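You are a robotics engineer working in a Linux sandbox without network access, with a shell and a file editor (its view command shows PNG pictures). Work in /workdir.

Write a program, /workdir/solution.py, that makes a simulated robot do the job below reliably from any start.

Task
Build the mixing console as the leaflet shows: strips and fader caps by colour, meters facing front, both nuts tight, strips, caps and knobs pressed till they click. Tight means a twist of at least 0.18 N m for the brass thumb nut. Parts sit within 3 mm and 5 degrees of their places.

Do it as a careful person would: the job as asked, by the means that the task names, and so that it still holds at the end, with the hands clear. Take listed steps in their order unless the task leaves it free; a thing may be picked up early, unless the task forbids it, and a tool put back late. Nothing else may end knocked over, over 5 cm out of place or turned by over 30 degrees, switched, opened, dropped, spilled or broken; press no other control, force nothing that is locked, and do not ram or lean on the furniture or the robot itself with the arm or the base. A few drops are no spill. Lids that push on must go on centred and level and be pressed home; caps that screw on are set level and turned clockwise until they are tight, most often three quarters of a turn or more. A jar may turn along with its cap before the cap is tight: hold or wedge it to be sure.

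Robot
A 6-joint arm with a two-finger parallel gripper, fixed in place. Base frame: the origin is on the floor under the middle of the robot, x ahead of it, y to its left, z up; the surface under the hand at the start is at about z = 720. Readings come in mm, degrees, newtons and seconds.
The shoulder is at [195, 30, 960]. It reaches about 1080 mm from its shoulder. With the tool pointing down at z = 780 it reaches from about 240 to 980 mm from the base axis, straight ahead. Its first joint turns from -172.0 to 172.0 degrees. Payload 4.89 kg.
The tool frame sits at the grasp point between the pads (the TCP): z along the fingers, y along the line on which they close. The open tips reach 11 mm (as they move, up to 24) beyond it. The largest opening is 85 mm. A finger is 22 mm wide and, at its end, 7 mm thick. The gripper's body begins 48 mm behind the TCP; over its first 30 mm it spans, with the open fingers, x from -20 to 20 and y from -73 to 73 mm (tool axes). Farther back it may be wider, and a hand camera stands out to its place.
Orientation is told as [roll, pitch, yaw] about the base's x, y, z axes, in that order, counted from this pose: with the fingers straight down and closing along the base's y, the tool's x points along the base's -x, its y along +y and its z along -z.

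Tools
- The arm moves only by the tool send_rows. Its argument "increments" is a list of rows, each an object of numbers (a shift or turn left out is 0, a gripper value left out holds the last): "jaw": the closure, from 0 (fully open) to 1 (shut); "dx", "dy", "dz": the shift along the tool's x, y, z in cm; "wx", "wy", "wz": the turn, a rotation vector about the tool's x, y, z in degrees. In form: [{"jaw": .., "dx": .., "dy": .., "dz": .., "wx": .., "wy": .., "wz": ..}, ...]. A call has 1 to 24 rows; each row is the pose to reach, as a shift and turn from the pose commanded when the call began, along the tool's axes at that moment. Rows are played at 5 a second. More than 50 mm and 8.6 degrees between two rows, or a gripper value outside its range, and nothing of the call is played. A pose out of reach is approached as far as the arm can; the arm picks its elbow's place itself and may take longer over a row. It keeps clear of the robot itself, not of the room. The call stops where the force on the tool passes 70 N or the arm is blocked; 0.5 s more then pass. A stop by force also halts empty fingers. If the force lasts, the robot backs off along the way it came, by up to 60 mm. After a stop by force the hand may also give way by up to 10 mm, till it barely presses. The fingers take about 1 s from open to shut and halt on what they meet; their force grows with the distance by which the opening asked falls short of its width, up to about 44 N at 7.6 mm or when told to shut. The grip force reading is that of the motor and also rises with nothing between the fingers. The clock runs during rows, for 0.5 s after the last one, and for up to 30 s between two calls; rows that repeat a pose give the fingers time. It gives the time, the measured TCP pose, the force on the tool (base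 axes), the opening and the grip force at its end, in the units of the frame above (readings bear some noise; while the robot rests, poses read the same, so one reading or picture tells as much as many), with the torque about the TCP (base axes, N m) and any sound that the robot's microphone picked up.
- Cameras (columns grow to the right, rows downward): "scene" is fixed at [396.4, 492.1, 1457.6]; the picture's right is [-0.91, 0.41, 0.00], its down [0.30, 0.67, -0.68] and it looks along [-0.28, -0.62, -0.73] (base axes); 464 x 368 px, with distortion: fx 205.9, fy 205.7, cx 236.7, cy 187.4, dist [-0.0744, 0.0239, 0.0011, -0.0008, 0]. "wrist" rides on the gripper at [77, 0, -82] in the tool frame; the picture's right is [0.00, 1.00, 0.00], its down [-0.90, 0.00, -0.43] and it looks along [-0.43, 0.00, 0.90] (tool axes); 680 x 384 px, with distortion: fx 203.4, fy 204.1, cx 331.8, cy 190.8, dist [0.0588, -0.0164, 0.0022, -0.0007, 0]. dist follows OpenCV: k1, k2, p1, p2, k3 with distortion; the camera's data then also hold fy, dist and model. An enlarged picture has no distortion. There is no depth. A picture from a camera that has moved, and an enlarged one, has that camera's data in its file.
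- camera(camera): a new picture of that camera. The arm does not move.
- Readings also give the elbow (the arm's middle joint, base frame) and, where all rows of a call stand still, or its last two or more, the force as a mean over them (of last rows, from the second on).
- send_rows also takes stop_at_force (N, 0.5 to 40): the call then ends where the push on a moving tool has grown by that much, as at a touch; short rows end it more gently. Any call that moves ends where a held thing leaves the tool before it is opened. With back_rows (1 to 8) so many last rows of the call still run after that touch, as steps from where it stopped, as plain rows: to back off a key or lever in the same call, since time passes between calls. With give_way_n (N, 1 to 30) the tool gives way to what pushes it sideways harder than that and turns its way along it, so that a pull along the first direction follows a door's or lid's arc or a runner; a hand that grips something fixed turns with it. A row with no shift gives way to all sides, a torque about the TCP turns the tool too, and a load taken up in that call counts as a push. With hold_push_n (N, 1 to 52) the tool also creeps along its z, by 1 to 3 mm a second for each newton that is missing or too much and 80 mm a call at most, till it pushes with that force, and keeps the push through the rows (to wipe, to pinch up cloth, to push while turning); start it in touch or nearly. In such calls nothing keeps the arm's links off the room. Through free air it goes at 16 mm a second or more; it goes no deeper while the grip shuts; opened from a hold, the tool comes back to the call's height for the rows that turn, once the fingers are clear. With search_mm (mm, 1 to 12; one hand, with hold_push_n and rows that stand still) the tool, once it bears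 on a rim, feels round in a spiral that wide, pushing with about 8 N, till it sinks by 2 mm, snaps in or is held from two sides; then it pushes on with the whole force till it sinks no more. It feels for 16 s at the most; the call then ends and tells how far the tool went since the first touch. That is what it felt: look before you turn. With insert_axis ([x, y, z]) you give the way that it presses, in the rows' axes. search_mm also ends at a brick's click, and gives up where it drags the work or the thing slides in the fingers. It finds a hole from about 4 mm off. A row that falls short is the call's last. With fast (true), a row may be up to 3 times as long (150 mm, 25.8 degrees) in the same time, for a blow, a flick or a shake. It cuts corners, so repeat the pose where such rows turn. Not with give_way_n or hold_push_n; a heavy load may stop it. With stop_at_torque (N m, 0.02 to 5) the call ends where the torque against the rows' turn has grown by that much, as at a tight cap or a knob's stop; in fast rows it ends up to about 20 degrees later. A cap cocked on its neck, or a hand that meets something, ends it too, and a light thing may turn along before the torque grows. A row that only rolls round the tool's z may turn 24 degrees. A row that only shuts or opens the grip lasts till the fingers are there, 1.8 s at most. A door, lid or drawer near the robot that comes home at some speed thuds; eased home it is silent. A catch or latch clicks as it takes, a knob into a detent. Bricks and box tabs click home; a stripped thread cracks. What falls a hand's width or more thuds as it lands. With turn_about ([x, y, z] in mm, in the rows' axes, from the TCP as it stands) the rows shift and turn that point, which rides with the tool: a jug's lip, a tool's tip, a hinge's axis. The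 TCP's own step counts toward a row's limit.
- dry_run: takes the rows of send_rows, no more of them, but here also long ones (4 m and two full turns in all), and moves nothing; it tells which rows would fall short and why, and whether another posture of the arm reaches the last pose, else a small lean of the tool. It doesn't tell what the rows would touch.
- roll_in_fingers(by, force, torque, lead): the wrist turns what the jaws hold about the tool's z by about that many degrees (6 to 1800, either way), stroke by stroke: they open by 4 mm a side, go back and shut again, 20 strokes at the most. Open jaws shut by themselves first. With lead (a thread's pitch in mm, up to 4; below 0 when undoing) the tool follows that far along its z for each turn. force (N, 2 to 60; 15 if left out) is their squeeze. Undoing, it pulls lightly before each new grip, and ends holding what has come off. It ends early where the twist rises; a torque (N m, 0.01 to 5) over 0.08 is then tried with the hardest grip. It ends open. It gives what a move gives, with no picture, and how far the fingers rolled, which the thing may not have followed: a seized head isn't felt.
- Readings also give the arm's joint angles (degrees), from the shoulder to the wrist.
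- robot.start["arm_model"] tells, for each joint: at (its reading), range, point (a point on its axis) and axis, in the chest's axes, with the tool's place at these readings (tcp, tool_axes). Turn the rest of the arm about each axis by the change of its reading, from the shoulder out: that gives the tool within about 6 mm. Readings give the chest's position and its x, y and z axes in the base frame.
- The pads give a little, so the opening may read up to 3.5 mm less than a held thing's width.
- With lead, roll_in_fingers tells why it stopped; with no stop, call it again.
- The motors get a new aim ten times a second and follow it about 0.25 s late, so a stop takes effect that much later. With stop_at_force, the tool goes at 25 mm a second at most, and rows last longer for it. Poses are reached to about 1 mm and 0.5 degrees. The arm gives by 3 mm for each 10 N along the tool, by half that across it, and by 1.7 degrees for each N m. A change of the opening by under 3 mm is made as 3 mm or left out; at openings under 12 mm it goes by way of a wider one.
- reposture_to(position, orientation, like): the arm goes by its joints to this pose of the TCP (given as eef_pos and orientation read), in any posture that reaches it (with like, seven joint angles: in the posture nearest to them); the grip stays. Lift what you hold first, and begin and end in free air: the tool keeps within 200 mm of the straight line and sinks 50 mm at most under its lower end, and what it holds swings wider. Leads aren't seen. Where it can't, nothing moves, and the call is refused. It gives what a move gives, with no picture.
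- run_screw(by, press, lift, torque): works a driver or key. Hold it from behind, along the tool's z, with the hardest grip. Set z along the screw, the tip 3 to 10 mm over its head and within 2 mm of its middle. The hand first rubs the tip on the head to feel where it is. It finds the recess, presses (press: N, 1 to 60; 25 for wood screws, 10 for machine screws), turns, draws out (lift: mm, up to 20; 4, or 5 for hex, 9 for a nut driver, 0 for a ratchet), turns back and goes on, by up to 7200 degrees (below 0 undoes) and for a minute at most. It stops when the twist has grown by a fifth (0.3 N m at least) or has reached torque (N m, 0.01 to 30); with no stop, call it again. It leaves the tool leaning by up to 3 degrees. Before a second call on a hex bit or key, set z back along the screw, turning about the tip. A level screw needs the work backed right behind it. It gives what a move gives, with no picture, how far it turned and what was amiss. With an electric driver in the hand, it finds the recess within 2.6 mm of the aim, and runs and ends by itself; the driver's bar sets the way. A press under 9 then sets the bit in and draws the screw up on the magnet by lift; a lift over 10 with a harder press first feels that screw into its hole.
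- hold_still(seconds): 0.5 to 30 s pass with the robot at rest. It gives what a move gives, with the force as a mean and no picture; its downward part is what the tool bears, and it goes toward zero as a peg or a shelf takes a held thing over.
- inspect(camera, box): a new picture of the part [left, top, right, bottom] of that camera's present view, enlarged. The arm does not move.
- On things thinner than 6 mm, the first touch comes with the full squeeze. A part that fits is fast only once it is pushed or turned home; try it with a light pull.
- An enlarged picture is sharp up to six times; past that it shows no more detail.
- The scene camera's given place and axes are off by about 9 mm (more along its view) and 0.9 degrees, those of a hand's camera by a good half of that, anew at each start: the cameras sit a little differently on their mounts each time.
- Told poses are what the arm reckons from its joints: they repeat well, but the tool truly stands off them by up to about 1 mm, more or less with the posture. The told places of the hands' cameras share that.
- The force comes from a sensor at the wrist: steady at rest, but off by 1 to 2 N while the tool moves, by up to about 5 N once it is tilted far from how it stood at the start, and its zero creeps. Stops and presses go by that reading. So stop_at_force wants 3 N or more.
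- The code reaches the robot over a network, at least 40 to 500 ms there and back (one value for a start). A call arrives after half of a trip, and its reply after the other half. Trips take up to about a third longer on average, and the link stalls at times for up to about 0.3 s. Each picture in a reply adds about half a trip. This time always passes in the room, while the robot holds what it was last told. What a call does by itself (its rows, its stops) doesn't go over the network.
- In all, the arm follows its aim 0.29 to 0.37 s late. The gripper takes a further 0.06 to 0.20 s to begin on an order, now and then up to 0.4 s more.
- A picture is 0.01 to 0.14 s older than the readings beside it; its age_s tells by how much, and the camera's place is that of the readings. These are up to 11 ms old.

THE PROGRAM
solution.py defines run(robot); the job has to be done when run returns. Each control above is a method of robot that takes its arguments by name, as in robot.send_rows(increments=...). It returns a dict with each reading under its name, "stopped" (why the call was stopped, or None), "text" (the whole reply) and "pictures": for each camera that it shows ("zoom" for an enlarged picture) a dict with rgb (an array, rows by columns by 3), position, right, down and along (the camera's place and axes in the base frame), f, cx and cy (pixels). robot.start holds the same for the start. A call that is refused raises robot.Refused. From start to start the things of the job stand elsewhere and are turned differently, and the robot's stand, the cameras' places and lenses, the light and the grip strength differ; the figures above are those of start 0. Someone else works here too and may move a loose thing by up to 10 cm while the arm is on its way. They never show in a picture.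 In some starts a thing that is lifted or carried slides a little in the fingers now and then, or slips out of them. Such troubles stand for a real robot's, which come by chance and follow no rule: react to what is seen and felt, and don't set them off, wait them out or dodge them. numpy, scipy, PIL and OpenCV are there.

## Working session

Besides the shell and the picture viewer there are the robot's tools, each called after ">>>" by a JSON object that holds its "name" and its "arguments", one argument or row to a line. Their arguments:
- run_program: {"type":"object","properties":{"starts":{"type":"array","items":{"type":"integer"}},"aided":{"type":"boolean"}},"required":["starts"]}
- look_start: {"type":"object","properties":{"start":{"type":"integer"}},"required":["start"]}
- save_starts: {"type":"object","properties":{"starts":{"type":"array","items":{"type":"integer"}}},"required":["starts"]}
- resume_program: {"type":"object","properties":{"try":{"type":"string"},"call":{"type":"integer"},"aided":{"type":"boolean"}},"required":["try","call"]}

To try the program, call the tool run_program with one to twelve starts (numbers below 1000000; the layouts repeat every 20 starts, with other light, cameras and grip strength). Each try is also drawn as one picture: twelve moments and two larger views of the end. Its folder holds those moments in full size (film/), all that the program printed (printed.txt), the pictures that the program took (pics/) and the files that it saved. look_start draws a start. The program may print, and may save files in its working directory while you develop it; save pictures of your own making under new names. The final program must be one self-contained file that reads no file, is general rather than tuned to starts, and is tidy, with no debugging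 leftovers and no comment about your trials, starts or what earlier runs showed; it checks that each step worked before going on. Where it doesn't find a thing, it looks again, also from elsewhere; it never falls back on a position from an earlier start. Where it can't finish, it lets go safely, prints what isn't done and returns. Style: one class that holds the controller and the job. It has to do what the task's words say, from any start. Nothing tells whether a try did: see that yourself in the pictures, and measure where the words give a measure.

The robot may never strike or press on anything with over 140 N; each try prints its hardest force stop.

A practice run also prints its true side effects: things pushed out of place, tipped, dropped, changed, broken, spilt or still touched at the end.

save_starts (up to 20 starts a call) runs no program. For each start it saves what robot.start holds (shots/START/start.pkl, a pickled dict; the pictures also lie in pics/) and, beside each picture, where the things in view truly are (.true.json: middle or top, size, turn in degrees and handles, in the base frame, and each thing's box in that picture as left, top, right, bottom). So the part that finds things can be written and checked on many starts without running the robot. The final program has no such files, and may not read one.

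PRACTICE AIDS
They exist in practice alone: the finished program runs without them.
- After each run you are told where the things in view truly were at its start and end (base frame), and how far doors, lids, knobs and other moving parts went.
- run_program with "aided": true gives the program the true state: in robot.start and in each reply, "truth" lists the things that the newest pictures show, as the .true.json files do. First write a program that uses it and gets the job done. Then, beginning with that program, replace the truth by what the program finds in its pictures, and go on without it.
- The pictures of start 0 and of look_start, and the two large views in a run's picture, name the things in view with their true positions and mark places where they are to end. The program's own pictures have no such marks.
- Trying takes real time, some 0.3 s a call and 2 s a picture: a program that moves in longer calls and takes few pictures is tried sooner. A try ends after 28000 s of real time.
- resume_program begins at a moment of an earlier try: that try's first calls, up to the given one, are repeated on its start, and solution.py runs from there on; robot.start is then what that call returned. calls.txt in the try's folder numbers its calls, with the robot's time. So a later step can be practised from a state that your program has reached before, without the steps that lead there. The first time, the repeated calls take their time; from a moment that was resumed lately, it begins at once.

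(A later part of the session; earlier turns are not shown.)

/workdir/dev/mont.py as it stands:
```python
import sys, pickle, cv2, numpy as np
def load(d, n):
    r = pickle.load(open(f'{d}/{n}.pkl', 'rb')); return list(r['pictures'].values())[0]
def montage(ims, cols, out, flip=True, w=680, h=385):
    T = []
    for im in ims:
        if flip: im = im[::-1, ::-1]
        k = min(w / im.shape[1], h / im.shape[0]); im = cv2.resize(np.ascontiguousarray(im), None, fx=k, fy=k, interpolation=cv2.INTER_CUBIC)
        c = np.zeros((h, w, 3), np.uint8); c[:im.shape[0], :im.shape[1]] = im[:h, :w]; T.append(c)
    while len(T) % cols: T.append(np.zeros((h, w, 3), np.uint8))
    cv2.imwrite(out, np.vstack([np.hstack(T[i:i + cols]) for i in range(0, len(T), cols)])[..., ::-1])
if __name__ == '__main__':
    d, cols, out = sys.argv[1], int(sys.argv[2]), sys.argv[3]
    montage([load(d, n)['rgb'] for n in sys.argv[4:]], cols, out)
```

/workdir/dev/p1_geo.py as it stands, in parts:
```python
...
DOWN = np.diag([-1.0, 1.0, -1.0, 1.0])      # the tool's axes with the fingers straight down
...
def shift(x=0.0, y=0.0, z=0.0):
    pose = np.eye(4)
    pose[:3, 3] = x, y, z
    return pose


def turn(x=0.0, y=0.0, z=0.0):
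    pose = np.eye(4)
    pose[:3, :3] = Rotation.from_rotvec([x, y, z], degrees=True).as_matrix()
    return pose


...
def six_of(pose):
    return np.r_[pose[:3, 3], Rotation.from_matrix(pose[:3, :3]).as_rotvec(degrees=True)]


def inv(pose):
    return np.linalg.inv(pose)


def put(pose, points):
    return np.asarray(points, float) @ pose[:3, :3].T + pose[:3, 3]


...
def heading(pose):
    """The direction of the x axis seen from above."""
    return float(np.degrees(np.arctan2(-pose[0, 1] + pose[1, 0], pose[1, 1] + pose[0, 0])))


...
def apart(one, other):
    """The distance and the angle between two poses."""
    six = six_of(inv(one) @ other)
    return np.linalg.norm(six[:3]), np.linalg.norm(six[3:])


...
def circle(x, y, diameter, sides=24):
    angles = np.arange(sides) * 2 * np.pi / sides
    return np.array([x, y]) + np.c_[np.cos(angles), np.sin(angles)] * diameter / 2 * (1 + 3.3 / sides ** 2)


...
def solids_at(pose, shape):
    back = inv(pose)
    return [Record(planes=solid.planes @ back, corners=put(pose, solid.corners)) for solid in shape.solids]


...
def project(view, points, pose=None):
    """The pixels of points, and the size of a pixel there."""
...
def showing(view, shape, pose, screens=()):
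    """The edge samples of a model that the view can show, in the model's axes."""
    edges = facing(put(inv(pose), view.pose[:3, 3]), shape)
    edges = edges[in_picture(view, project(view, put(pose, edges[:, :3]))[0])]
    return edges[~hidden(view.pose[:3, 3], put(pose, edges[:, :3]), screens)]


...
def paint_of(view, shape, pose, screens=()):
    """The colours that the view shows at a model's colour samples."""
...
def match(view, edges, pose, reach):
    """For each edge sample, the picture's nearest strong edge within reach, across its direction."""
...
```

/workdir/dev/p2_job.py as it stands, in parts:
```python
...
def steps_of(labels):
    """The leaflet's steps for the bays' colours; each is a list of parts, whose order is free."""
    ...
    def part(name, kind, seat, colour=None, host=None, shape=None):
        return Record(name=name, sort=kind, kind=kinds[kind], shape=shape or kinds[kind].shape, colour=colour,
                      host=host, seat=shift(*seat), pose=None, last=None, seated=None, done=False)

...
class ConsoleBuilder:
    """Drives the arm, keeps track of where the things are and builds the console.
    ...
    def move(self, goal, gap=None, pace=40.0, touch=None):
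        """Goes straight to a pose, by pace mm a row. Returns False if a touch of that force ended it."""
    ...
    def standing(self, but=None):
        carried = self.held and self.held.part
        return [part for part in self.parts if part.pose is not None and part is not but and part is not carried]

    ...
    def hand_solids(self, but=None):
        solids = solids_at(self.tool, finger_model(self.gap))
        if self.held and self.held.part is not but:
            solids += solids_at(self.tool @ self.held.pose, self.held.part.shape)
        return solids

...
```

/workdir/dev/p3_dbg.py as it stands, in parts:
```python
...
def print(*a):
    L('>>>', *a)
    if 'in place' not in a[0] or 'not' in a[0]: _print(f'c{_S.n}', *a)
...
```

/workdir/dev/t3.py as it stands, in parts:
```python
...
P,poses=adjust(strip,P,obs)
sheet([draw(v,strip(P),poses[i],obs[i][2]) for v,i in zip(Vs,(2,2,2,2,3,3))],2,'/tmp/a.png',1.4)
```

```bash
cd /workdir; grep -v '    send_rows \|    inspect' runs/014_start0/log.txt | cut -c1-250 | head -130
```

```text
[   3.4 c2] frame [630.92, -169.4, 754.11, 0.0, 0.0, -0.0] [0.89, 0.69, 0.69, 0.89]
[  25.4 c15] calib [ 0.92 -1.13  5.67  0.26 -0.12 -0.22] [629.91, -170.0, 748.31, 0.0, 0.0, 0.15] ['red', 'yellow', 'green', 'blue', 'white'] [241.29 236.56 224.34] [0.94, 0.94, 0.95, 0.94, 0.95, 0.93]
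[  30.2 c17] check q []
[  30.2 c17] seek red strip None -> [629.86, 115.04, 748.31, 0.0, 0.0, 0.16]
[  30.2 c17] seek yellow strip None -> [642.26, 15.15, 748.31, 0.0, 0.0, 0.18]
[  30.2 c17] seek green strip None -> [629.59, 215.15, 748.31, 0.0, 0.0, 0.1]
[  30.2 c17] seek blue strip None -> [641.96, 65.04, 748.31, 0.0, 0.0, 0.02]
[  30.2 c17] seek white strip None -> [629.85, 165.17, 748.31, 0.0, 0.0, 0.21]
[  30.2 c17] seek q [0.0, 0.0, 0.0, 0.36, 0.0, 0.0, 0.0, 0.83, 0.0, 0.37, 0.0, 0.42, 0.53, 0.51, 1.0, 0.42, 0.28, 0.0, 0.0, 0.0, 0.0, 0.0, 0.0, 0.0, 0.0, 0.0, 0.0, 0.0, 0.0, 0.0, 0.0]
[  37.2 c19] check q []
[  37.2 c19] seek meter bridge None -> [747.11, -457.69, 748.31, 0.0, 0.0, 0.16]
[  37.2 c19] seek left nut None -> [681.83, -464.74, 748.31, 0.0, 0.0, 0.0]
[  37.2 c19] seek right nut None -> [681.54, -394.94, 748.31, 0.0, 0.0, 0.0]
[  37.2 c19] seek red fader cap None -> [564.62, -455.31, 748.31, 0.0, 0.0, 168.29]
[  37.2 c19] seek yellow fader cap None -> [564.34, -355.23, 748.31, 0.0, 0.0, 174.05]
[  37.2 c19] seek green fader cap None -> [565.01, -555.37, 748.31, 0.0, 0.0, -0.2]
[  37.2 c19] seek blue fader cap None -> [564.49, -404.95, 748.31, 0.0, 0.0, 5.77]
[  37.2 c19] seek white fader cap None -> [564.9, -505.22, 748.31, 0.0, 0.0, 11.93]
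[  37.2 c19] seek knob of the red strip None -> [624.81, -459.95, 748.31, 0.0, 0.0, 102.0]
[  37.2 c19] seek knob of the yellow strip None -> [624.9, -509.86, 748.31, 0.0, 0.0, 153.0]
[  37.2 c19] seek knob of the green strip None -> [624.65, -410.08, 748.31, 0.0, 0.0, 54.0]
[  37.2 c19] seek knob of the blue strip None -> [624.55, -360.24, 748.31, 0.0, 0.0, 6.0]
[  37.2 c19] seek q [0.25, 0.31, 0.33, 0.35, 0.24, 0.88, 0.94, 0.81, 0.88, 0.85, 0.39, 0.43, 0.43, 0.48, 0.0, 0.25, 0.47, 0.39, 0.0, 0.96, 0.85, 0.85, 0.77, 0.29, 0.32, 0.44, 0.33, 0.37, 0.33, 0.0, 0.26]
[  37.2 c19] plan red strip (32, [629.86, 115.04, 796.44, 0.0, 0.0, 0.16], 42, 0, -35.0)
[  44.8 c22] check red strip [629.86, 115.04, 748.31, 0.0, 0.0, 0.16] -> [630.22, 115.2, 748.31, 0.0, 0.0, 0.16]
[  44.8 c22] check q [0.92, 0.89, 0.96, 0.88, 0.91, 0.88, 0.8, 0.74, 0.93, 0.92]
[  54.1 c28] HELD red strip [-0.01  0.24  0.01] [0.42 0.24 0.06] [0.93]
[  54.1 c28] PLACE red strip frame [630.05, -169.83, 748.16, 0.0, 0.0, 0.13] seat [614.84, -77.87, 762.16, 0.0, 0.0, 0.13] nominal [614.84, -77.87, 762.16, 0.0, 0.0, 0.13] [0.93]
[  60.2 c30] ENTER red strip height 1.49 off [ 0.2   0.   -1.49  0.19  0.24  0.14]
[  62.2 c31] pressed (26, 6) height 0.19 off [ 0.   -0.1  -0.19  0.09  0.14  0.14]
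[  64.0 c32] pressed (2,) height 0.19 off [ 0.   -0.1  -0.19  0.09  0.14  0.14]
[  66.8 c35] CONFIRM red strip [ 0.24 -0.17  0.66 -0.01 -0.04 -0.07] [0.96]
[  66.8 c35] >>> red strip: in place
[  66.8 c35] plan yellow strip (32, [642.48, 14.97, 796.44, 0.0, 0.0, 0.15], 42, 0, -35.0)
[  71.4 c39] check yellow strip [642.48, 14.97, 748.31, 0.0, 0.0, 0.15] -> [642.12, 14.99, 748.31, 0.0, 0.0, 0.1]
[  71.4 c39] check q [0.94, 0.92, 0.93, 0.92]
[  80.6 c45] HELD yellow strip [ 0.01 -0.03 -0.1 ] [0.45 0.13 0.05] [0.93]
[  80.6 c45] PLACE yellow strip frame [630.31, -169.82, 748.21, 0.0, 0.0, 0.16] seat [615.18, -123.86, 762.21, 0.0, 0.0, 0.16] nominal [615.18, -123.86, 762.21, 0.0, 0.0, 0.16] [0.93]
[  86.8 c47] ENTER yellow strip height 1.46 off [-0.02 -0.   -1.46  0.11 -0.13  0.06]
[  88.8 c48] pressed (26, 6) height 0.16 off [-0.02 -0.1  -0.16 -0.09 -0.03  0.06]
[  90.5 c49] pressed (2,) height 0.16 off [-0.02 -0.1  -0.16 -0.09 -0.03  0.06]
[  93.3 c52] CONFIRM yellow strip [ 0.01 -0.31  0.66  0.03 -0.08 -0.02] [0.96]
[  93.3 c52] >>> yellow strip: in place
[  93.3 c52] plan green strip (32, [629.99, 215.59, 796.44, 0.0, 0.0, 0.09], 42, 0, -35.0)
[  99.2 c56] check green strip [629.99, 215.59, 748.31, 0.0, 0.0, 0.09] -> [630.2, 215.14, 748.31, 0.0, 0.0, 0.18]
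[  99.2 c56] check q [0.93, 0.92, 0.83, 0.79]
[ 109.8 c62] HELD green strip [0.01 0.2  0.06] [ 0.14 -0.1  -0.18] [0.9]
[ 109.8 c62] PLACE green strip frame [630.05, -170.09, 748.51, 0.0, 0.0, 0.17] seat [615.05, -170.14, 762.51, 0.0, 0.0, 0.17] nominal [615.05, -170.14, 762.51, 0.0, 0.0, 0.17] [0.92]
[ 116.0 c64] ENTER green strip height 1.29 off [-0.22  0.05 -1.29  0.11 -0.3  -0.26]
[ 118.0 c65] pressed (26, 6) height -0.21 off [-0.11 -0.05  0.21 -0.09 -0.2  -0.16]
[ 119.8 c66] pressed (2,) height -0.21 off [-0.11 -0.05  0.21 -0.09 -0.2  -0.16]
[ 122.6 c69] CONFIRM green strip [-0.22  0.29  0.47  0.02  0.11  0.29] [0.95]
[ 122.6 c69] >>> green strip: in place
[ 122.6 c69] plan blue strip (32, [641.99, 65.23, 796.44, 0.0, 0.0, 0.15], 42, 0, -35.0)
[ 127.8 c73] check blue strip [641.99, 65.23, 748.31, 0.0, 0.0, 0.15] -> [642.2, 65.12, 748.31, 0.0, 0.0, 0.14]
[ 127.8 c73] check q [0.93, 0.91, 0.88, 0.86]
[ 138.1 c79] HELD blue strip [ 0.01 -0.04 -0.18] [ 0.06  0.29 -0.22] [0.92]
[ 138.1 c79] PLACE blue strip frame [630.15, -169.81, 748.72, 0.0, 0.0, 0.17] seat [615.29, -215.85, 762.72, 0.0, 0.0, 0.17] nominal [615.29, -215.85, 762.72, 0.0, 0.0, 0.17] [0.87]
[ 144.4 c81] ENTER blue strip height 0.92 off [ 0.1  -0.05 -0.92 -0.09  0.06  0.1 ]
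[ 146.4 c82] pressed (26, 6) height -0.08 off [-0.1  -0.25  0.08 -0.19  0.06  0.1 ]
[ 148.3 c83] pressed (2,) height 0.02 off [-0.1  -0.15 -0.02 -0.19  0.06  0.1 ]
[ 151.3 c86] CONFIRM blue strip [ 0.04  0.04  0.25  0.06  0.05 -0.02] [0.94]
[ 151.3 c86] >>> blue strip: in place
[ 151.3 c86] plan white strip (32, [629.92, 165.55, 796.44, 0.0, 0.0, 0.08], 42, 0, -35.0)
[ 157.2 c90] check white strip [629.92, 165.55, 748.31, 0.0, 0.0, 0.08] -> [630.15, 165.12, 748.31, 0.0, 0.0, 0.09]
[ 157.2 c90] check q [0.94, 0.92]
[ 168.1 c96] HELD white strip [-0.01 -0.27 -0.07] [ 0.13  0.03 -0.  ] [0.94]
[ 168.1 c96] PLACE white strip frame [629.93, -170.14, 748.57, 0.0, 0.0, 0.17] seat [615.2, -262.19, 762.57, 0.0, 0.0, 0.17] nominal [615.2, -262.19, 762.57, 0.0, 0.0, 0.17] [0.91]
[ 175.7 c99] pressed (10,) height 0.67 off [ 0.28  0.32 -0.65  0.09  1.03  0.2 ]
[ 175.7 c99] ENTER white strip height 0.67 off [ 0.28  0.32 -0.65  0.09  1.03  0.2 ]
[ 177.7 c100] pressed (26, 6) height -0.23 off [-0.13  0.22  0.25  0.09  1.03  0.1 ]
[ 179.5 c101] pressed (2,) height -0.23 off [-0.13  0.22  0.25  0.09  1.03  0.1 ]
[ 182.9 c104] CONFIRM white strip [-0.13  0.35  0.23 -0.06 -0.11  0.01] [0.97]
[ 182.9 c104] >>> white strip: in place
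[ 182.9 c104] plan meter bridge (30, [747.11, -457.69, 795.43, 0.0, 0.0, -89.84], 40, 0, -23.3)
[ 189.3 c108] check meter bridge [747.11, -457.69, 748.31, 0.0, 0.0, 0.16] -> [746.88, -457.84, 748.31, 0.0, 0.0, -0.05]
[ 189.3 c108] check q [0.63, 0.47, 0.8, 0.85, 0.82, 0.7, 0.92, 0.76, 0.86, 0.82, 0.87, 0.86]
[ 198.3 c113] HELD meter bridge [-0.12 -0.   -0.21] [-0.41 -0.94 -1.79] [0.69, 0.67, 0.37, 0.72, 0.75, 0.35, 0.75, 0.63, 0.32, 0.78, 0.51, 0.38, 0.78, 0.62, 0.24, 0.64, 0.72, 0.32, 0.64]
[ 198.3 c113] PLACE meter bridge frame [630.24, -169.96, 748.53, 0.0, 0.0, 0.2] seat [696.64, -169.73, 786.53, 0.0, 0.0, 0.2] nominal [696.64, -169.73, 786.53, 0.0, 0.0, 0.2] [0.72]
[ 205.2 c115] ENTER meter bridge height 2.17 off [-0.3   0.52 -2.17  0.18  0.1   0.29]
[ 207.2 c116] pressed (8, 6) height 1.97 off [-0.3   0.42 -1.97 -0.02  0.1   0.29]
[ 209.0 c117] pressed (2,) height 2.07 off [-0.3   0.42 -2.07  0.08  0.1   0.29]
[ 209.0 c117] >>> meter bridge: it does not go home
[ 222.4 c123] plan meter bridge (30, [746.88, -457.84, 795.43, 0.0, 0.0, 89.95], 40, 0, -23.3)
[ 231.8 c128] check meter bridge [746.88, -457.84, 748.31, 0.0, 0.0, -0.05] -> [747.06, -457.3, 748.31, 0.0, 0.0, -0.02]
[ 231.8 c128] check knob of the green strip [624.64, -410.25, 748.31, 0.0, 0.0, 51.0] -> None
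[ 231.8 c128] check q [0.65, 0.5, 0.93, 0.66, 0.82, 0.78, 0.65, 0.57, 0.84, 0.49]
[ 240.8 c133] HELD meter bridge [-0.22  0.07 -0.09] [ 0.27  1.31 -0.42] [0.74, 0.76, 0.59, 0.51, 0.77, 0.42, 0.51, 0.69, 0.73, 0.77, 0.59, 0.72, 0.77, 0.67, 0.73, 0.52, 0.65, 0.29, 0.67]
[ 240.8 c133] PLACE meter bridge frame [630.19, -170.38, 748.67, 0.0, 0.0, 0.02] seat [696.59, -170.36, 786.67, 0.0, 0.0, 0.02] nominal [696.59, -170.36, 786.67, 0.0, 0.0, 0.02] [0.8]
[ 247.9 c135] ENTER meter bridge height 0.65 off [-0.03  0.03 -0.65  0.08  0.37  0.02]
[ 249.9 c136] pressed (8, 6) height 0.35 off [-0.03 -0.07 -0.35 -0.02  0.37  0.02]
[ 251.7 c137] pressed (2,) height 0.55 off [-0.03  0.03 -0.55  0.08  0.37  0.02]
[ 254.6 c140] CONFIRM meter bridge [-0.14  0.12  0.27  0.11 -1.46 -0.07] [0.59]
[ 254.6 c140] >>> meter bridge: in place
[ 258.5 c142] check q [0.91, 0.85, 0.79, 0.81, 0.79, 0.87, 0.85, 0.85, 0.79, 0.86]
[ 258.5 c142] seek knob of the green strip None -> [624.94, -410.08, 748.31, 0.0, 0.0, 48.0]
[ 258.5 c142] seek q [0.85, 0.98, 0.86, 0.79, 0.39, 0.32, 0.45, 0.31, 0.43, 0.31, 0.26, 0.35]
[ 258.5 c142] plan left nut (28, [682.04, -464.95, 777.1, 0.0, 0.0, 0.0], 38, 0, -35.0)
[ 262.7 c145] check left nut [682.04, -464.95, 748.31, 0.0, 0.0, 0.0] -> [682.41, -464.7, 748.31, 0.0, 0.0, 0.0]
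[ 262.7 c145] check q [0.98, 0.92]
[ 273.5 c151] HELD left nut [ 0.01 -0.01 -0.  ] [0.53 0.26 0.22] [0.92]
[ 273.5 c151] PLACE left nut frame [630.76, -170.51, 749.02, 0.0, 0.0, -0.08] seat [700.31, -62.61, 792.02, 0.0, 0.0, -0.08] nominal [700.31, -62.61, 792.02, 0.0, 0.0, -0.08] [0.68]
[ 281.4 c154] pressed (10,) height 6.77 off [ 1.23  1.07 -6.77 -0.19 -0.01 -0.08]
[ 281.4 c154] ENTER left nut height 6.77 off [ 1.23  1.07 -6.77 -0.19 -0.01 -0.08]
[ 283.3 c155] pressed (6,) height 6.77 off [ 1.23  1.07 -6.77 -0.09 -0.01 -0.08]
[ 348.6 c156]    roll_in_fingers {'by': 1800, 'force': 15, 'torque': 0.25, 'lead': 1.0} [699.1, -61.5, 825.8] [0.8, -0.4, -169.8] F [-1.8, -1.0, 0.6] g 41.6 fingers rolled: 1070.0 | strokes: 7
[ 413.4 c157]    roll_in_fingers {'by': 1800, 'force': 15, 'torque': 0.25, 'lead': 1.0} [699.3, -61.7, 823.3] [0.4, -0.5, -169.3] F [-1.0, -1.1, 0.5] g 41.6 fingers rolled: 900.0 | strokes: 6
[ 447.9 c158]    roll_in_fingers {'by': 1800, 'force': 15, 'torque': 0.25, 'lead': 1.0} [699.7, -61.0, 823.5] [-0.7, -0.6, -32.3] F [-0.9, -0.7, 0.1] g 41.9 fingers rolled: 204.0 | strokes: 4 | stopped: the twist at the wrist rose to the torque asked
[ 449.5 c160] CONFIRM left nut [-0.91  1.49  0.85 -0.3  -0.24 -0.02] [0.96]
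[ 449.5 c160] >>> left nut: in place
[ 449.5 c160] plan right nut (28, [682.26, -394.57, 777.1, 0.0, 0.0, 0.0], 38, 0, -35.0)
[ 455.5 c164] check right nut [682.26, -394.57, 748.31, 0.0, 0.0, 0.0] -> [682.42, -394.79, 748.31, 0.0, 0.0, 0.0]
[ 455.5 c164] check q [0.99]
[ 462.7 c169] HELD right nut [ 0.01 -0.06 -0.  ] [0.03 0.34 0.09] [0.92]
[ 462.7 c169] PLACE right nut frame [630.21, -169.42, 749.33, 0.0, 0.0, 0.24] seat [700.06, -277.12, 792.33, 0.0, 0.0, 0.24] nominal [700.06, -277.12, 792.33, 0.0, 0.0, 0.24] [0.73]
[ 467.4 c171] ENTER right nut height 6.3 off [-0.04  0.26 -6.3  -0.19  0.04  0.04]
[ 469.2 c172] pressed (6,) height 6.3 off [-0.04  0.26 -6.3  -0.19  0.04  0.04]
[ 536.3 c173]    roll_in_fingers {'by': 1800, 'force': 15, 'torque': 0.25, 'lead': 1.0} [699.9, -277.3, 826.0] [0.0, -0.1, 169.6] F [-1.9, -1.2, 0.0] g 41.6 fingers rolled: 1090.0 | strokes: 7
[ 601.0 c174]    roll_in_fingers {'by': 1800, 'force': 15, 'torque': 0.25, 'lead': 1.0} [699.9, -277.3, 824.3] [0.0, 0.0, 169.3] F [-1.4, -0.4, -0.4] g 41.6 fingers rolled: 900.0 | strokes: 6
[ 636.5 c175]    roll_in_fingers {'by': 1800, 'force': 15, 'torque': 0.25, 'lead': 1.0} [699.6, -277.2, 825.0] [-0.3, 0.2, -33.1] F [-0.8, -0.5, -0.2] g 41.9 fingers rolled: 182.0 | strokes: 4 | stopped: the twist at the wrist rose to the torque aske
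[ 638.1 c177] CONFIRM right nut [ 0.48 -0.66  0.64 -0.07 -0.33  0.17] [0.9]
[ 638.1 c177] >>> right nut: in place
[ 638.1 c177] plan red fader cap (14, [564.92, -455.45, 775.78, 0.0, 0.0, -11.67], 24, 180, -34.6)
[ 643.5 c181] check red fader cap [564.92, -455.45, 748.31, 0.0, 0.0, 168.33] -> [565.35, -454.94, 748.31, 0.0, 0.0, 168.03]
[ 643.5 c181] check q [0.96, 0.91, 0.86]
[ 652.4 c186] HELD red fader cap [0.01 0.15 0.04] [-0.33  0.33  0.15] [0.88]
[ 652.4 c186] PLACE red fader cap frame [631.05, -169.36, 749.1, 0.0, 0.0, 0.33] seat [585.55, -77.7, 796.15, 0.0, 0.0, 0.23] nominal [585.52, -77.62, 796.1, 0.0, 0.0, 0.33] [0.8, 0.87]
[ 657.1 c188] ENTER red fader cap height 0.42 off [-0.42 -0.17 -0.42  0.1   0.15 -0.13]
[ 659.1 c189] pressed (18, 6) height -0.88 off [-0.52  0.03  0.88  0.1   0.15 -0.23]
[ 660.9 c190] pressed (2,) height -0.88 off [-0.52  0.13  0.88  0.1   0.15 -0.23]
```

View /workdir/runs/014_start0/film.png

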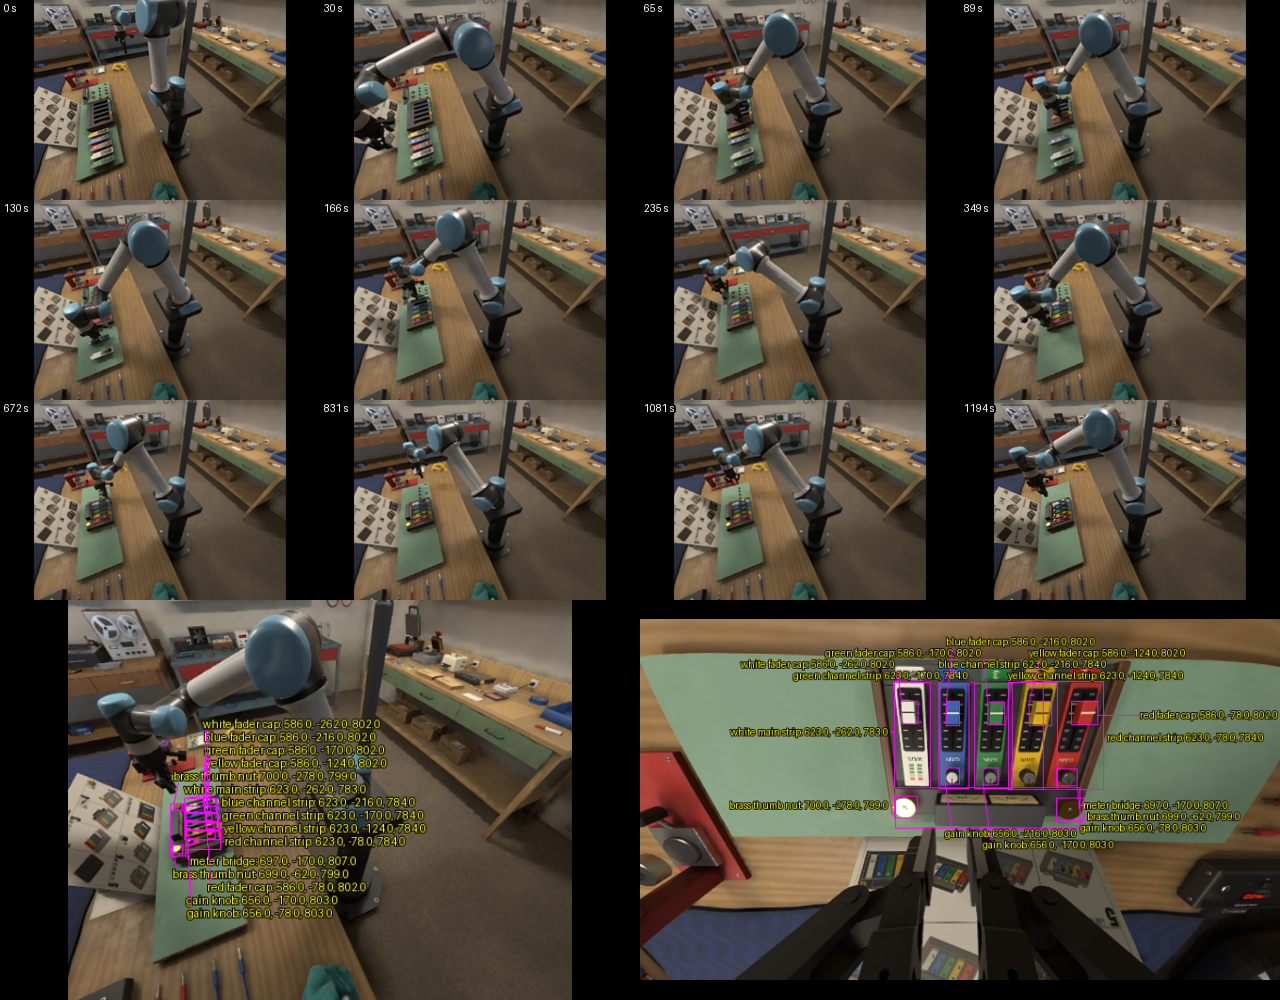

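```bash
cd /workdir; cat > dev/off.py <<'E'
import sys, pickle, glob, types
src=open('/workdir/dev/p1_geo.py').read()+open('/workdir/dev/p2_job.py').read()
exec(compile(src,'sol','exec'),globals())
sys.path.insert(0,'/workdir/dev')
from mont import montage
np.set_printoptions(precision=2,suppress=True,linewidth=200)
_start=pickle.load(open('/workdir/shots/0/start.pkl','rb'))
def S6(T): return None if T is None else np.r_[T[:3,3], six_of(turn(z=-heading(T))@T)[3:5], heading(T)].round(2).tolist()
def load(run,pic):
    d=pickle.load(open(glob.glob(f'/workdir/runs/{run}*/v{pic:03d}.pkl')[0],'rb'))
    b=ConsoleBuilder(types.SimpleNamespace(start=_start))
    b.tool=b.aim=d['tool']; b.gap=d['gap']; b.frame=d['frame']; b.floor=d['floor']; b.white=d['white']; b.mount_error=inv(d['told'])@d['pose']
    if d['parts']:
        b.steps=steps_of(['red','yellow','green','blue','white']); b.parts=[p for s in b.steps for p in s]
        for p in b.parts: p.pose,p.seated=d['parts'][p.name]
    b.P={p.name:p for p in b.parts}
    if d['held']:
        p=b.P[d['held'][0]]; g=min(p.kind.grips,key=lambda g:sum(apart(inv(g.pose),d['held'][1])))
        b.held=Record(part=p,pose=d['held'][1],grip=g,spin=0,slid=False)
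    rgb=d['rgb'].astype(np.float32)
    v=Record(rgb=rgb,tone=np.sqrt(rgb+8),told=d['told'],pose=d['pose'],blurred={},f=d['f'],dist=None,centre=d['centre'],size=np.array(rgb.shape[1::-1]))
    return b,v
def draw(view,items=(),k=2):
    im=cv2.resize((255*(view.rgb/255)**.7).astype(np.uint8),None,fx=k,fy=k,interpolation=cv2.INTER_CUBIC)
    for shape,pose,screens in items:
        e=showing(view,shape,pose,screens)
        if len(e):
            f=match(view,e,pose,.8); px=project(view,put(pose,e[:,:3]))[0]
            for p,m,s,g in zip(px,f.miss,f.sure,f.grain):
                cv2.circle(im,tuple(int(round(((a+.5)*k-.5)*16)) for a in p),26,(0,255,255) if s>.3 and abs(m)<max(.4,.7*g) else (255,0,255) if s>.3 else (255,128,0),-1,cv2.LINE_AA,4)
    return im
def sheet(ims,cols=2,out='/tmp/a.png',k=1.1):
    montage([cv2.resize(i,None,fx=k/2,fy=k/2,interpolation=cv2.INTER_AREA) for i in ims],cols,out,w=int(680*k),h=int(385*k))
def everything(b,v):
    it=[(p.shape,p.pose,b.screens(p)) for p in b.standing()]
    if b.frame is not None: it.append((b.frame_shape,b.frame,b.hand_solids()+[s for p in b.standing() for s in solids_at(p.pose,p.shape)]))
    if b.held: it.append((b.held.part.shape,b.tool@b.held.pose,b.screens(b.held.part)))
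    return it
if __name__=='__main__':
    raw=sys.argv[1]=='raw'; a=sys.argv[1+raw:]; ims=[]
    for n in a[1:]:
        b,v=load(a[0],int(n)); ims.append(draw(v,() if raw else everything(b,v)))
    sheet(ims,2 if len(ims)<7 else 3,k=1.1 if len(ims)<7 else .8)
E
grep -B1 'HELD meter\|HELD left nut\|CONFIRM meter\|check meter' runs/014_start0/log.txt | grep pic | cut -c1-80; grep -v '    send_rows ' runs/014_start0/log.txt | sed -n '/c20[0-9]\]/,$p' | cut -c1-230 | head -24; grep 'HELD\|ENTER\|CONFIRM\|PLACE' runs/014_start0/log.txt | tail -32 | cut -c1-230
```

```text
[ 189.3 c108]    inspect pic 25 [25, 0, 639, 347]
[ 198.3 c113]    inspect pic 26 [0, 0, 680, 384]
[ 231.8 c128]    inspect pic 27 [24, 0, 638, 346]
[ 240.8 c133]    inspect pic 28 [0, 0, 680, 384]
[ 254.6 c140]    inspect pic 29 [36, 0, 630, 335]
[ 273.5 c151]    inspect pic 32 [175, 146, 485, 321]
[ 677.3 c202]    inspect pic 41 [182, 152, 478, 319]
[ 677.3 c202] HELD yellow fader cap [ 0.04 -0.01 -0.17] [ 0.01 -0.    0.15] [0.89]
[ 677.3 c202] PLACE yellow fader cap frame [631.08, -169.81, 748.89, 0.0, 0.0, 0.31] seat [585.75, -124.1, 796.03, 0.0, 0.0, 0.26] nominal [585.82, -124.06, 795.89, 0.0, 0.0, 0.31] [0.8, 0.98]
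[ 682.2 c204] ENTER yellow fader cap height 0.44 off [ 0.02 -0.08 -0.43 -0.16  0.09  0.29]
[ 684.2 c205] pressed (18, 6) height -0.66 off [-0.48 -0.08  0.67 -0.16  0.09  0.29]
[ 686.0 c206] pressed (2,) height -0.66 off [-0.48 -0.08  0.67 -0.16  0.09  0.39]
[ 689.4 c209]    inspect pic 42 [236, 158, 424, 263]
[ 689.4 c209] CONFIRM yellow fader cap [-0.24 -0.22 -0.3  -0.18  0.16 -0.37] [0.97]
[ 689.4 c209] >>> yellow fader cap: in place
[ 689.4 c209] plan green fader cap (14, [565.54, -555.51, 775.78, 0.0, 0.0, 0.41], 24, 0, -35.0)
[ 695.8 c213]    inspect pic 43 [217, 155, 444, 283]
[ 695.8 c213] check green fader cap [565.54, -555.51, 748.31, 0.0, 0.0, 0.41] -> None
[ 695.8 c213] check q [0.97, 0.94]
[ 699.4 c216]    inspect pic 44 [138, 13, 528, 234]
[ 699.4 c216] check blue fader cap [565.71, -404.97, 748.31, 0.0, 0.0, 5.68] -> [564.6, -404.93, 748.31, 0.0, 0.0, 5.55]
[ 699.4 c216] check q [0.88, 0.8, 0.75, 0.79, 0.6, 0.51]
[ 699.4 c216] seek green fader cap None -> [565.0, -555.53, 748.31, 0.0, 0.0, 0.18]
[ 699.4 c216] seek q [0.8, 0.9, 0.84, 0.45, 0.39, 0.31, 0.3, 0.44, 0.46, 0.35, 0.29, 0.25, 0.35, 0.24]
[ 699.4 c216] plan green fader cap (14, [565.0, -555.53, 775.78, 0.0, 0.0, 0.18], 24, 0, -35.0)
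[ 703.6 c219]    inspect pic 45 [216, 157, 444, 285]
[ 703.6 c219] check green fader cap [565.0, -555.53, 748.31, 0.0, 0.0, 0.18] -> None
[ 703.6 c219] check q [0.96, 0.95]
[ 707.2 c222]    inspect pic 46 [138, 14, 526, 232]
[ 707.2 c222] check q [0.9, 0.81, 0.77, 0.78, 0.61, 0.51]
[ 677.3 c202] HELD yellow fader cap [ 0.04 -0.01 -0.17] [ 0.01 -0.    0.15] [0.89]
[ 677.3 c202] PLACE yellow fader cap frame [631.08, -169.81, 748.89, 0.0, 0.0, 0.31] seat [585.75, -124.1, 796.03, 0.0, 0.0, 0.26] nominal [585.82, -124.06, 795.89, 0.0, 0.0, 0.31] [0.8, 0.98]
[ 682.2 c204] ENTER yellow fader cap height 0.44 off [ 0.02 -0.08 -0.43 -0.16  0.09  0.29]
[ 689.4 c209] CONFIRM yellow fader cap [-0.24 -0.22 -0.3  -0.18  0.16 -0.37] [0.97]
[1014.8 c452] HELD green fader cap [ 0.   -0.01  0.02] [0.18 0.58 0.23] [0.87]
[1014.8 c452] PLACE green fader cap frame [630.74, -169.53, 748.8, 0.0, 0.0, 0.31] seat [585.69, -169.96, 795.91, 0.0, 0.0, 0.45] nominal [585.74, -169.78, 795.8, 0.0, 0.0, 0.31] [0.83, 0.87]
[1019.5 c454] ENTER green fader cap height 0.47 off [-0.2   0.44 -0.47  0.01 -0.01 -0.12]
[1026.1 c459] CONFIRM green fader cap [ 0.75 -0.22 -0.58  0.04  0.19 -0.25] [0.96]
[1039.1 c468] HELD blue fader cap [-0.01  0.1   0.07] [-0.07  0.16  0.24] [0.9]
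[1039.1 c468] PLACE blue fader cap frame [630.53, -169.53, 748.95, 0.0, 0.0, 0.29] seat [585.71, -215.75, 796.13, 0.0, 0.0, 0.24] nominal [585.77, -215.76, 795.95, 0.0, 0.0, 0.29] [0.8, 0.88]
[1043.8 c470] ENTER blue fader cap height 0.14 off [-0.39  0.31 -0.14  0.09  0.1   0.31]
[1050.6 c475] CONFIRM blue fader cap [ 0.61 -0.17 -0.68  0.19  0.28 -0.19] [0.97]
[1064.5 c484] HELD white fader cap [ 0.06 -0.1  -0.15] [0.07 0.36 0.17] [0.84]
[1064.5 c484] PLACE white fader cap frame [630.59, -169.51, 749.08, 0.0, 0.0, 0.29] seat [585.98, -261.72, 796.2, 0.0, 0.0, 0.31] nominal [586.05, -261.74, 796.08, 0.0, 0.0, 0.29] [0.82, 0.88]
[1069.3 c486] ENTER white fader cap height 0.45 off [-0.14  0.01 -0.45  0.06 -0.2   0.06]
[1076.0 c491] CONFIRM white fader cap [ 0.01 -0.28 -0.2   0.16 -0.14 -0.4 ] [0.98]
[1092.0 c500] HELD knob of the red strip [ 0.01 -0.15 -0.01] [-0.72  0.61  0.07] [0.9]
[1092.0 c500] PLACE knob of the red strip frame [631.07, -169.57, 749.32, 0.0, 0.0, 0.31] seat [655.51, -77.6, 796.31, 0.0, 0.0, 0.33] nominal [655.57, -77.43, 796.32, 0.0, 0.0, 0.31] [0.8, 0.99]
[1097.1 c502] ENTER knob of the red strip height 0.33 off [-0.84  0.11 -0.34  0.1   0.25  0.32]
[1103.7 c507] CONFIRM knob of the red strip [ 0.72 -0.03 -0.66  0.45 -0.43  0.17] [0.96]
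[1129.4 c519] HELD knob of the yellow strip [-0.   -0.13 -0.  ] [0.46 0.45 0.25] [0.9]
[1129.4 c519] PLACE knob of the yellow strip frame [630.8, -169.71, 749.16, 0.0, 0.0, 0.31] seat [655.45, -123.59, 796.2, 0.0, 0.0, 0.35] nominal [655.55, -123.58, 796.16, 0.0, 0.0, 0.31] [0.77, 0.99]
[1134.5 c521] ENTER knob of the yellow strip height 0.57 off [-0.64 -0.17 -0.56 -0.2   0.17 -0.05]
[1141.1 c526] CONFIRM knob of the yellow strip [ 0.9   0.12 -0.48  0.47 -0.58  0.17] [0.94]
[1155.2 c535] HELD knob of the green strip [-0.02 -0.15 -0.  ] [-0.09  0.06  0.19] [0.87]
[1155.2 c535] PLACE knob of the green strip frame [630.94, -169.94, 749.12, 0.0, 0.0, 0.28] seat [655.86, -169.45, 796.09, 0.0, 0.0, 0.74] nominal [655.94, -169.82, 796.12, 0.0, 0.0, 0.28] [0.74, 0.94]
[1160.0 c537] ENTER knob of the green strip height 0.74 off [ 0.11  0.11 -0.74 -0.02 -0.15  0.14]
[1166.7 c542] CONFIRM knob of the green strip [ 0.52  0.01 -0.64  0.23 -0.52  0.26] [0.94]
[1179.7 c551] HELD knob of the blue strip [-0.04 -0.01 -0.  ] [-0.08  0.57  0.16] [0.89]
[1179.7 c551] PLACE knob of the blue strip frame [630.73, -169.71, 749.15, 0.0, 0.0, 0.24] seat [655.82, -215.36, 796.09, 0.0, 0.0, 0.52] nominal [655.92, -215.6, 796.15, 0.0, 0.0, 0.24] [0.79, 0.96]
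[1184.5 c553] ENTER knob of the blue strip height 0.67 off [-0.49 -0.09 -0.67 -0.04 -0.11 -0.09]
[1191.2 c558] CONFIRM knob of the blue strip [ 0.68 -0.29 -0.52  0.27 -0.52 -0.04] [0.94]
```

```bash
cd /workdir; python3 dev/off.py 014 25 26 28 29 32 43; python3 - <<'E'
import sys; sys.path.insert(0,'dev')
from off import *
b,v=load('014',43); p=b.P['green fader cap']; s=paint_of(v,p.shape,p.pose,b.screens(p)); print(cv2.cvtColor((s/b.white).astype(np.float32)[None],cv2.COLOR_RGB2HSV)[0])
E
```

```text
[[129.81   0.57   0.32]
 [130.22   0.56   0.33]
 [129.65   0.58   0.33]
 [125.59   0.29   0.61]
 [124.09   0.24   0.69]
 [128.3    0.28   0.66]
 [125.29   0.24   0.68]
 [127.46   0.24   0.7 ]
 [128.93   0.27   0.67]
 [131.07   0.23   0.73]
 [128.13   0.24   0.71]
 [130.27   0.28   0.67]
 [127.69   0.21   0.7 ]
 [129.99   0.24   0.7 ]
 [128.16   0.28   0.67]]
```

View /tmp/a.png

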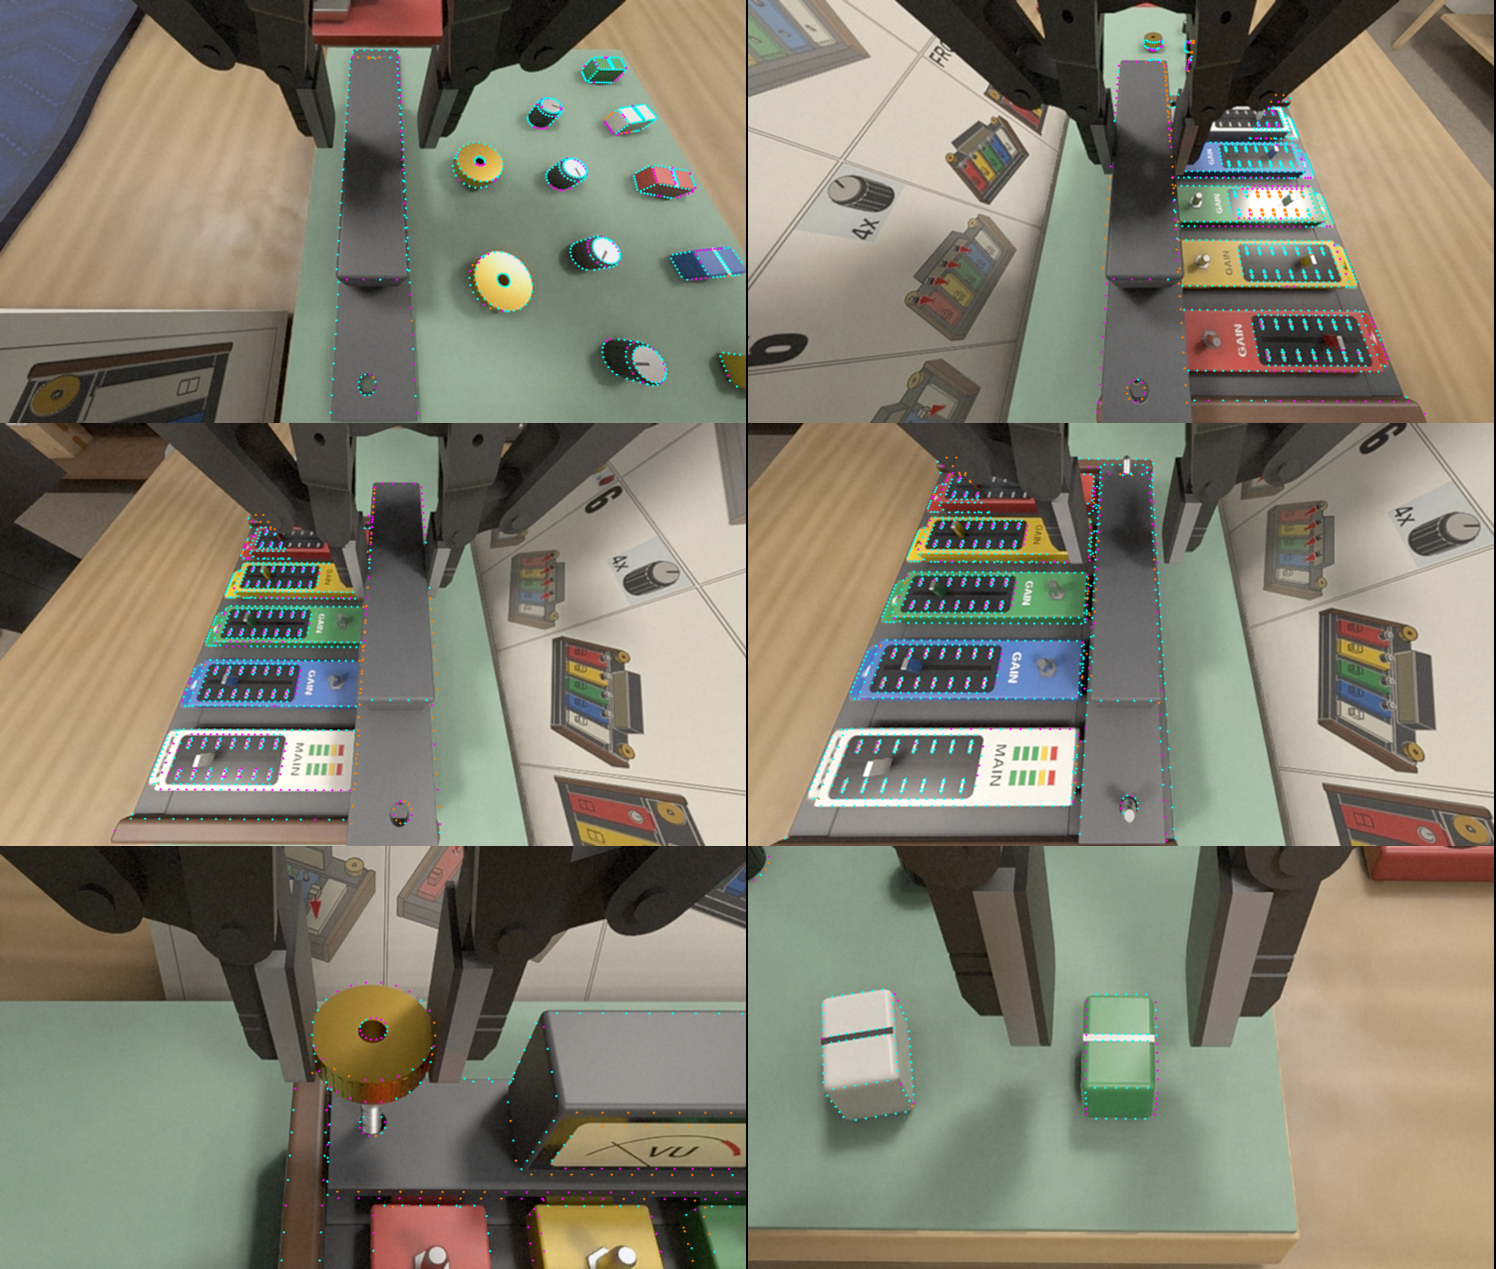

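```bash
cd /workdir; grep 'c9[6-9]\]\|c10[0-3]\]\|c15[2-5]\]\|c2[89]\]\|c3[0-4]\]' runs/014_start0/log.txt | grep send_rows | cut -c1-330; cat dev/p1_geo.py dev/p2_job.py > solution.py; cat >> solution.py <<'E'
def run(robot):
    import pickle
    b = ConsoleBuilder(robot)
    b.move(shift(600, -170, 900) @ turn(y=10) @ DOWN)
    out = [robot.camera(camera='wrist')['pictures']['wrist']]
    for box in ([0,0,680,384],[100,0,560,260],[180,20,480,190],[200,10,360,100],[330,10,490,100],[100,100,330,230],[350,100,580,230]):
        out.append(robot.inspect(camera='wrist', box=box)['pictures']['zoom'])
    pickle.dump(out, open('z.pkl', 'wb'))
E
```

```text
[  55.9 c29]    send_rows  [615.2, -78.2, 833.9] [-0.2, 0.0, 0.0] F [-0.1, -1.0, -0.2] g 32.0 
[  60.2 c30]    send_rows {'stop_at_force': 4} [615.0, -78.1, 811.7] [-0.2, 0.0, 0.0] F [-0.9, -1.1, 1.5] g 32.0 stopped in row 18: the force on the tool changed by as much as was asked; the commanded pose now lies on the row's line, as far along as the tool got
[  62.2 c31]    send_rows {'hold_push_n': 26} [615.2, -78.2, 810.4] [-0.1, -0.1, 0.0] F [-6.9, 0.6, 25.8] g 32.0 heard: snap
[  64.0 c32]    send_rows {'hold_push_n': 2} [615.2, -78.2, 810.4] [-0.1, -0.1, 0.0] F [-1.1, -1.5, 1.0] g 32.0 
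[  65.2 c33]    send_rows  [615.3, -78.0, 809.5] [-0.1, -0.1, 0.0] F [-0.3, -0.9, 1.1] g 35.8 
[  66.8 c34]    send_rows  [614.5, -77.8, 840.0] [-0.1, -0.1, 0.0] F [0.6, -1.0, -0.3] g 35.8 
[ 170.0 c97]    send_rows  [616.7, -262.0, 834.3] [0.2, 0.1, 0.0] F [-0.4, -0.5, -0.3] g 32.0 
[ 172.2 c98]    send_rows {'stop_at_force': 4} [616.1, -261.9, 828.3] [0.2, 0.1, -0.1] F [-0.5, -1.3, -0.1] g 32.0 stopped in row 7: the force on the tool changed by as much as was asked; the commanded pose now lies on the row's line, as far along as the tool got
[ 175.7 c99]    send_rows {'hold_push_n': 10, 'search_mm': 3} [615.4, -261.9, 811.8] [-0.1, 1.3, -0.1] F [-1.3, -0.6, 2.1] g 32.0 the tool went since the first touch: [-0.2, -0.3, -15.3] | stopped in row 5: it sank and bears again, or is held from two sides; the commanded pose is now the measured one
[ 177.7 c100]    send_rows {'hold_push_n': 26} [615.8, -262.0, 810.9] [-0.1, 1.3, 0.0] F [-5.4, 2.7, 26.4] g 32.0 heard: snap
[ 179.5 c101]    send_rows {'hold_push_n': 2} [615.8, -262.0, 810.9] [-0.1, 1.3, 0.0] F [-0.1, -1.3, 0.0] g 32.0 
[ 181.3 c102]    send_rows  [616.0, -261.9, 809.9] [-0.1, 1.3, 0.0] F [-1.5, -0.7, 0.2] g 35.8 
[ 182.9 c103]    send_rows  [616.0, -261.9, 839.8] [-0.1, 1.3, 0.0] F [-0.1, -1.1, 0.1] g 35.8 
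[ 275.4 c152]    send_rows  [701.4, -62.8, 839.9] [0.2, -0.2, 0.0] F [-1.1, -0.8, -0.1] g 28.2 
[ 277.2 c153]    send_rows {'stop_at_force': 4} [701.6, -62.9, 836.5] [0.2, -0.2, 0.0] F [-1.2, -0.3, 0.2] g 28.2 stopped in row 6: the force on the tool changed by as much as was asked; the commanded pose now lies on the row's line, as far along as the tool got
[ 281.4 c154]    send_rows {'hold_push_n': 10, 'search_mm': 3} [699.9, -61.8, 827.6] [0.2, 0.0, 0.0] F [-0.3, -2.1, 1.4] g 28.2 the tool went since the first touch: [-1.6, 0.7, -8.6] | stopped in row 5: it sank and bears again, or is held from two sides; the commanded pose is now the measured one
[ 283.3 c155]    send_rows {'hold_push_n': 6} [699.9, -61.8, 827.6] [0.1, 0.0, 0.0] F [-1.9, -1.6, 5.2] g 28.2 
```

>>> {"name": "run_program", "arguments": {
  "starts": [0],
  "aided": true
}}

```text
start 0: the program ran to its end; ended at 6 s after 9 calls; force stops 0; side effects: none; picture: runs/015_start0/film.png
truly, at the start (base frame, mm): meter bridge middle [747.0, -458.0, 769.0], turned -90.0 degrees; red channel strip middle [637.0, 115.0, 770.0], turned -90.0 degrees; yellow channel strip middle [649.0, 15.0, 770.0], turned -90.0 degrees; green channel strip middle [637.0, 215.0, 770.0], turned -90.0 degrees; blue channel strip middle [649.0, 65.0, 770.0], turned -90.0 degrees; white main strip middle [637.0, 165.0, 769.0], turned -90.0 degrees; brass thumb nut middle [682.0, -395.0, 755.0], turned -90.0 degrees; brass thumb nut middle [682.0, -465.0, 755.0], turned -90.0 degrees; red fader cap middle [565.0, -455.0, 754.0], turned -102.0 degrees; yellow fader cap middle [565.0, -355.0, 754.0], turned -96.0 degrees; green fader cap middle [565.0, -555.0, 754.0], turned -90.0 degrees; blue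 fader cap middle [565.0, -405.0, 754.0], turned -84.0 degrees; white fader cap middle [565.0, -505.0, 754.0], turned -78.0 degrees; gain knob middle [625.0, -360.0, 755.0], turned -90.0 degrees; gain knob middle [625.0, -410.0, 755.0], turned -40.0 degrees; gain knob middle [625.0, -460.0, 755.0], turned 10.0 degrees
truly, at the end (base frame, mm): meter bridge middle [747.0, -458.0, 769.0], turned -90.0 degrees; red channel strip middle [637.0, 115.0, 770.0], turned -90.0 degrees; yellow channel strip middle [649.0, 15.0, 770.0], turned -90.0 degrees; green channel strip middle [637.0, 215.0, 770.0], turned -90.0 degrees; blue channel strip middle [649.0, 65.0, 770.0], turned -90.0 degrees; white main strip middle [637.0, 165.0, 769.0], turned -90.0 degrees; brass thumb nut middle [682.0, -395.0, 755.0], turned -90.0 degrees; brass thumb nut middle [682.0, -465.0, 755.0], turned -90.0 degrees; red fader cap middle [565.0, -455.0, 754.0], turned -102.0 degrees; yellow fader cap middle [565.0, -355.0, 754.0], turned -96.0 degrees; green fader cap middle [565.0, -555.0, 754.0], turned -90.0 degrees; blue fader cap middle [565.0, -405.0, 754.0], turned -84.0 degrees; white fader cap middle [565.0, -505.0, 754.0], turned -78.0 degrees; gain knob middle [625.0, -360.0, 755.0], turned -90.0 degrees; gain knob middle [625.0, -410.0, 755.0], turned -40.0 degrees; gain knob middle [625.0, -460.0, 755.0], turned 10.0 degrees
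```

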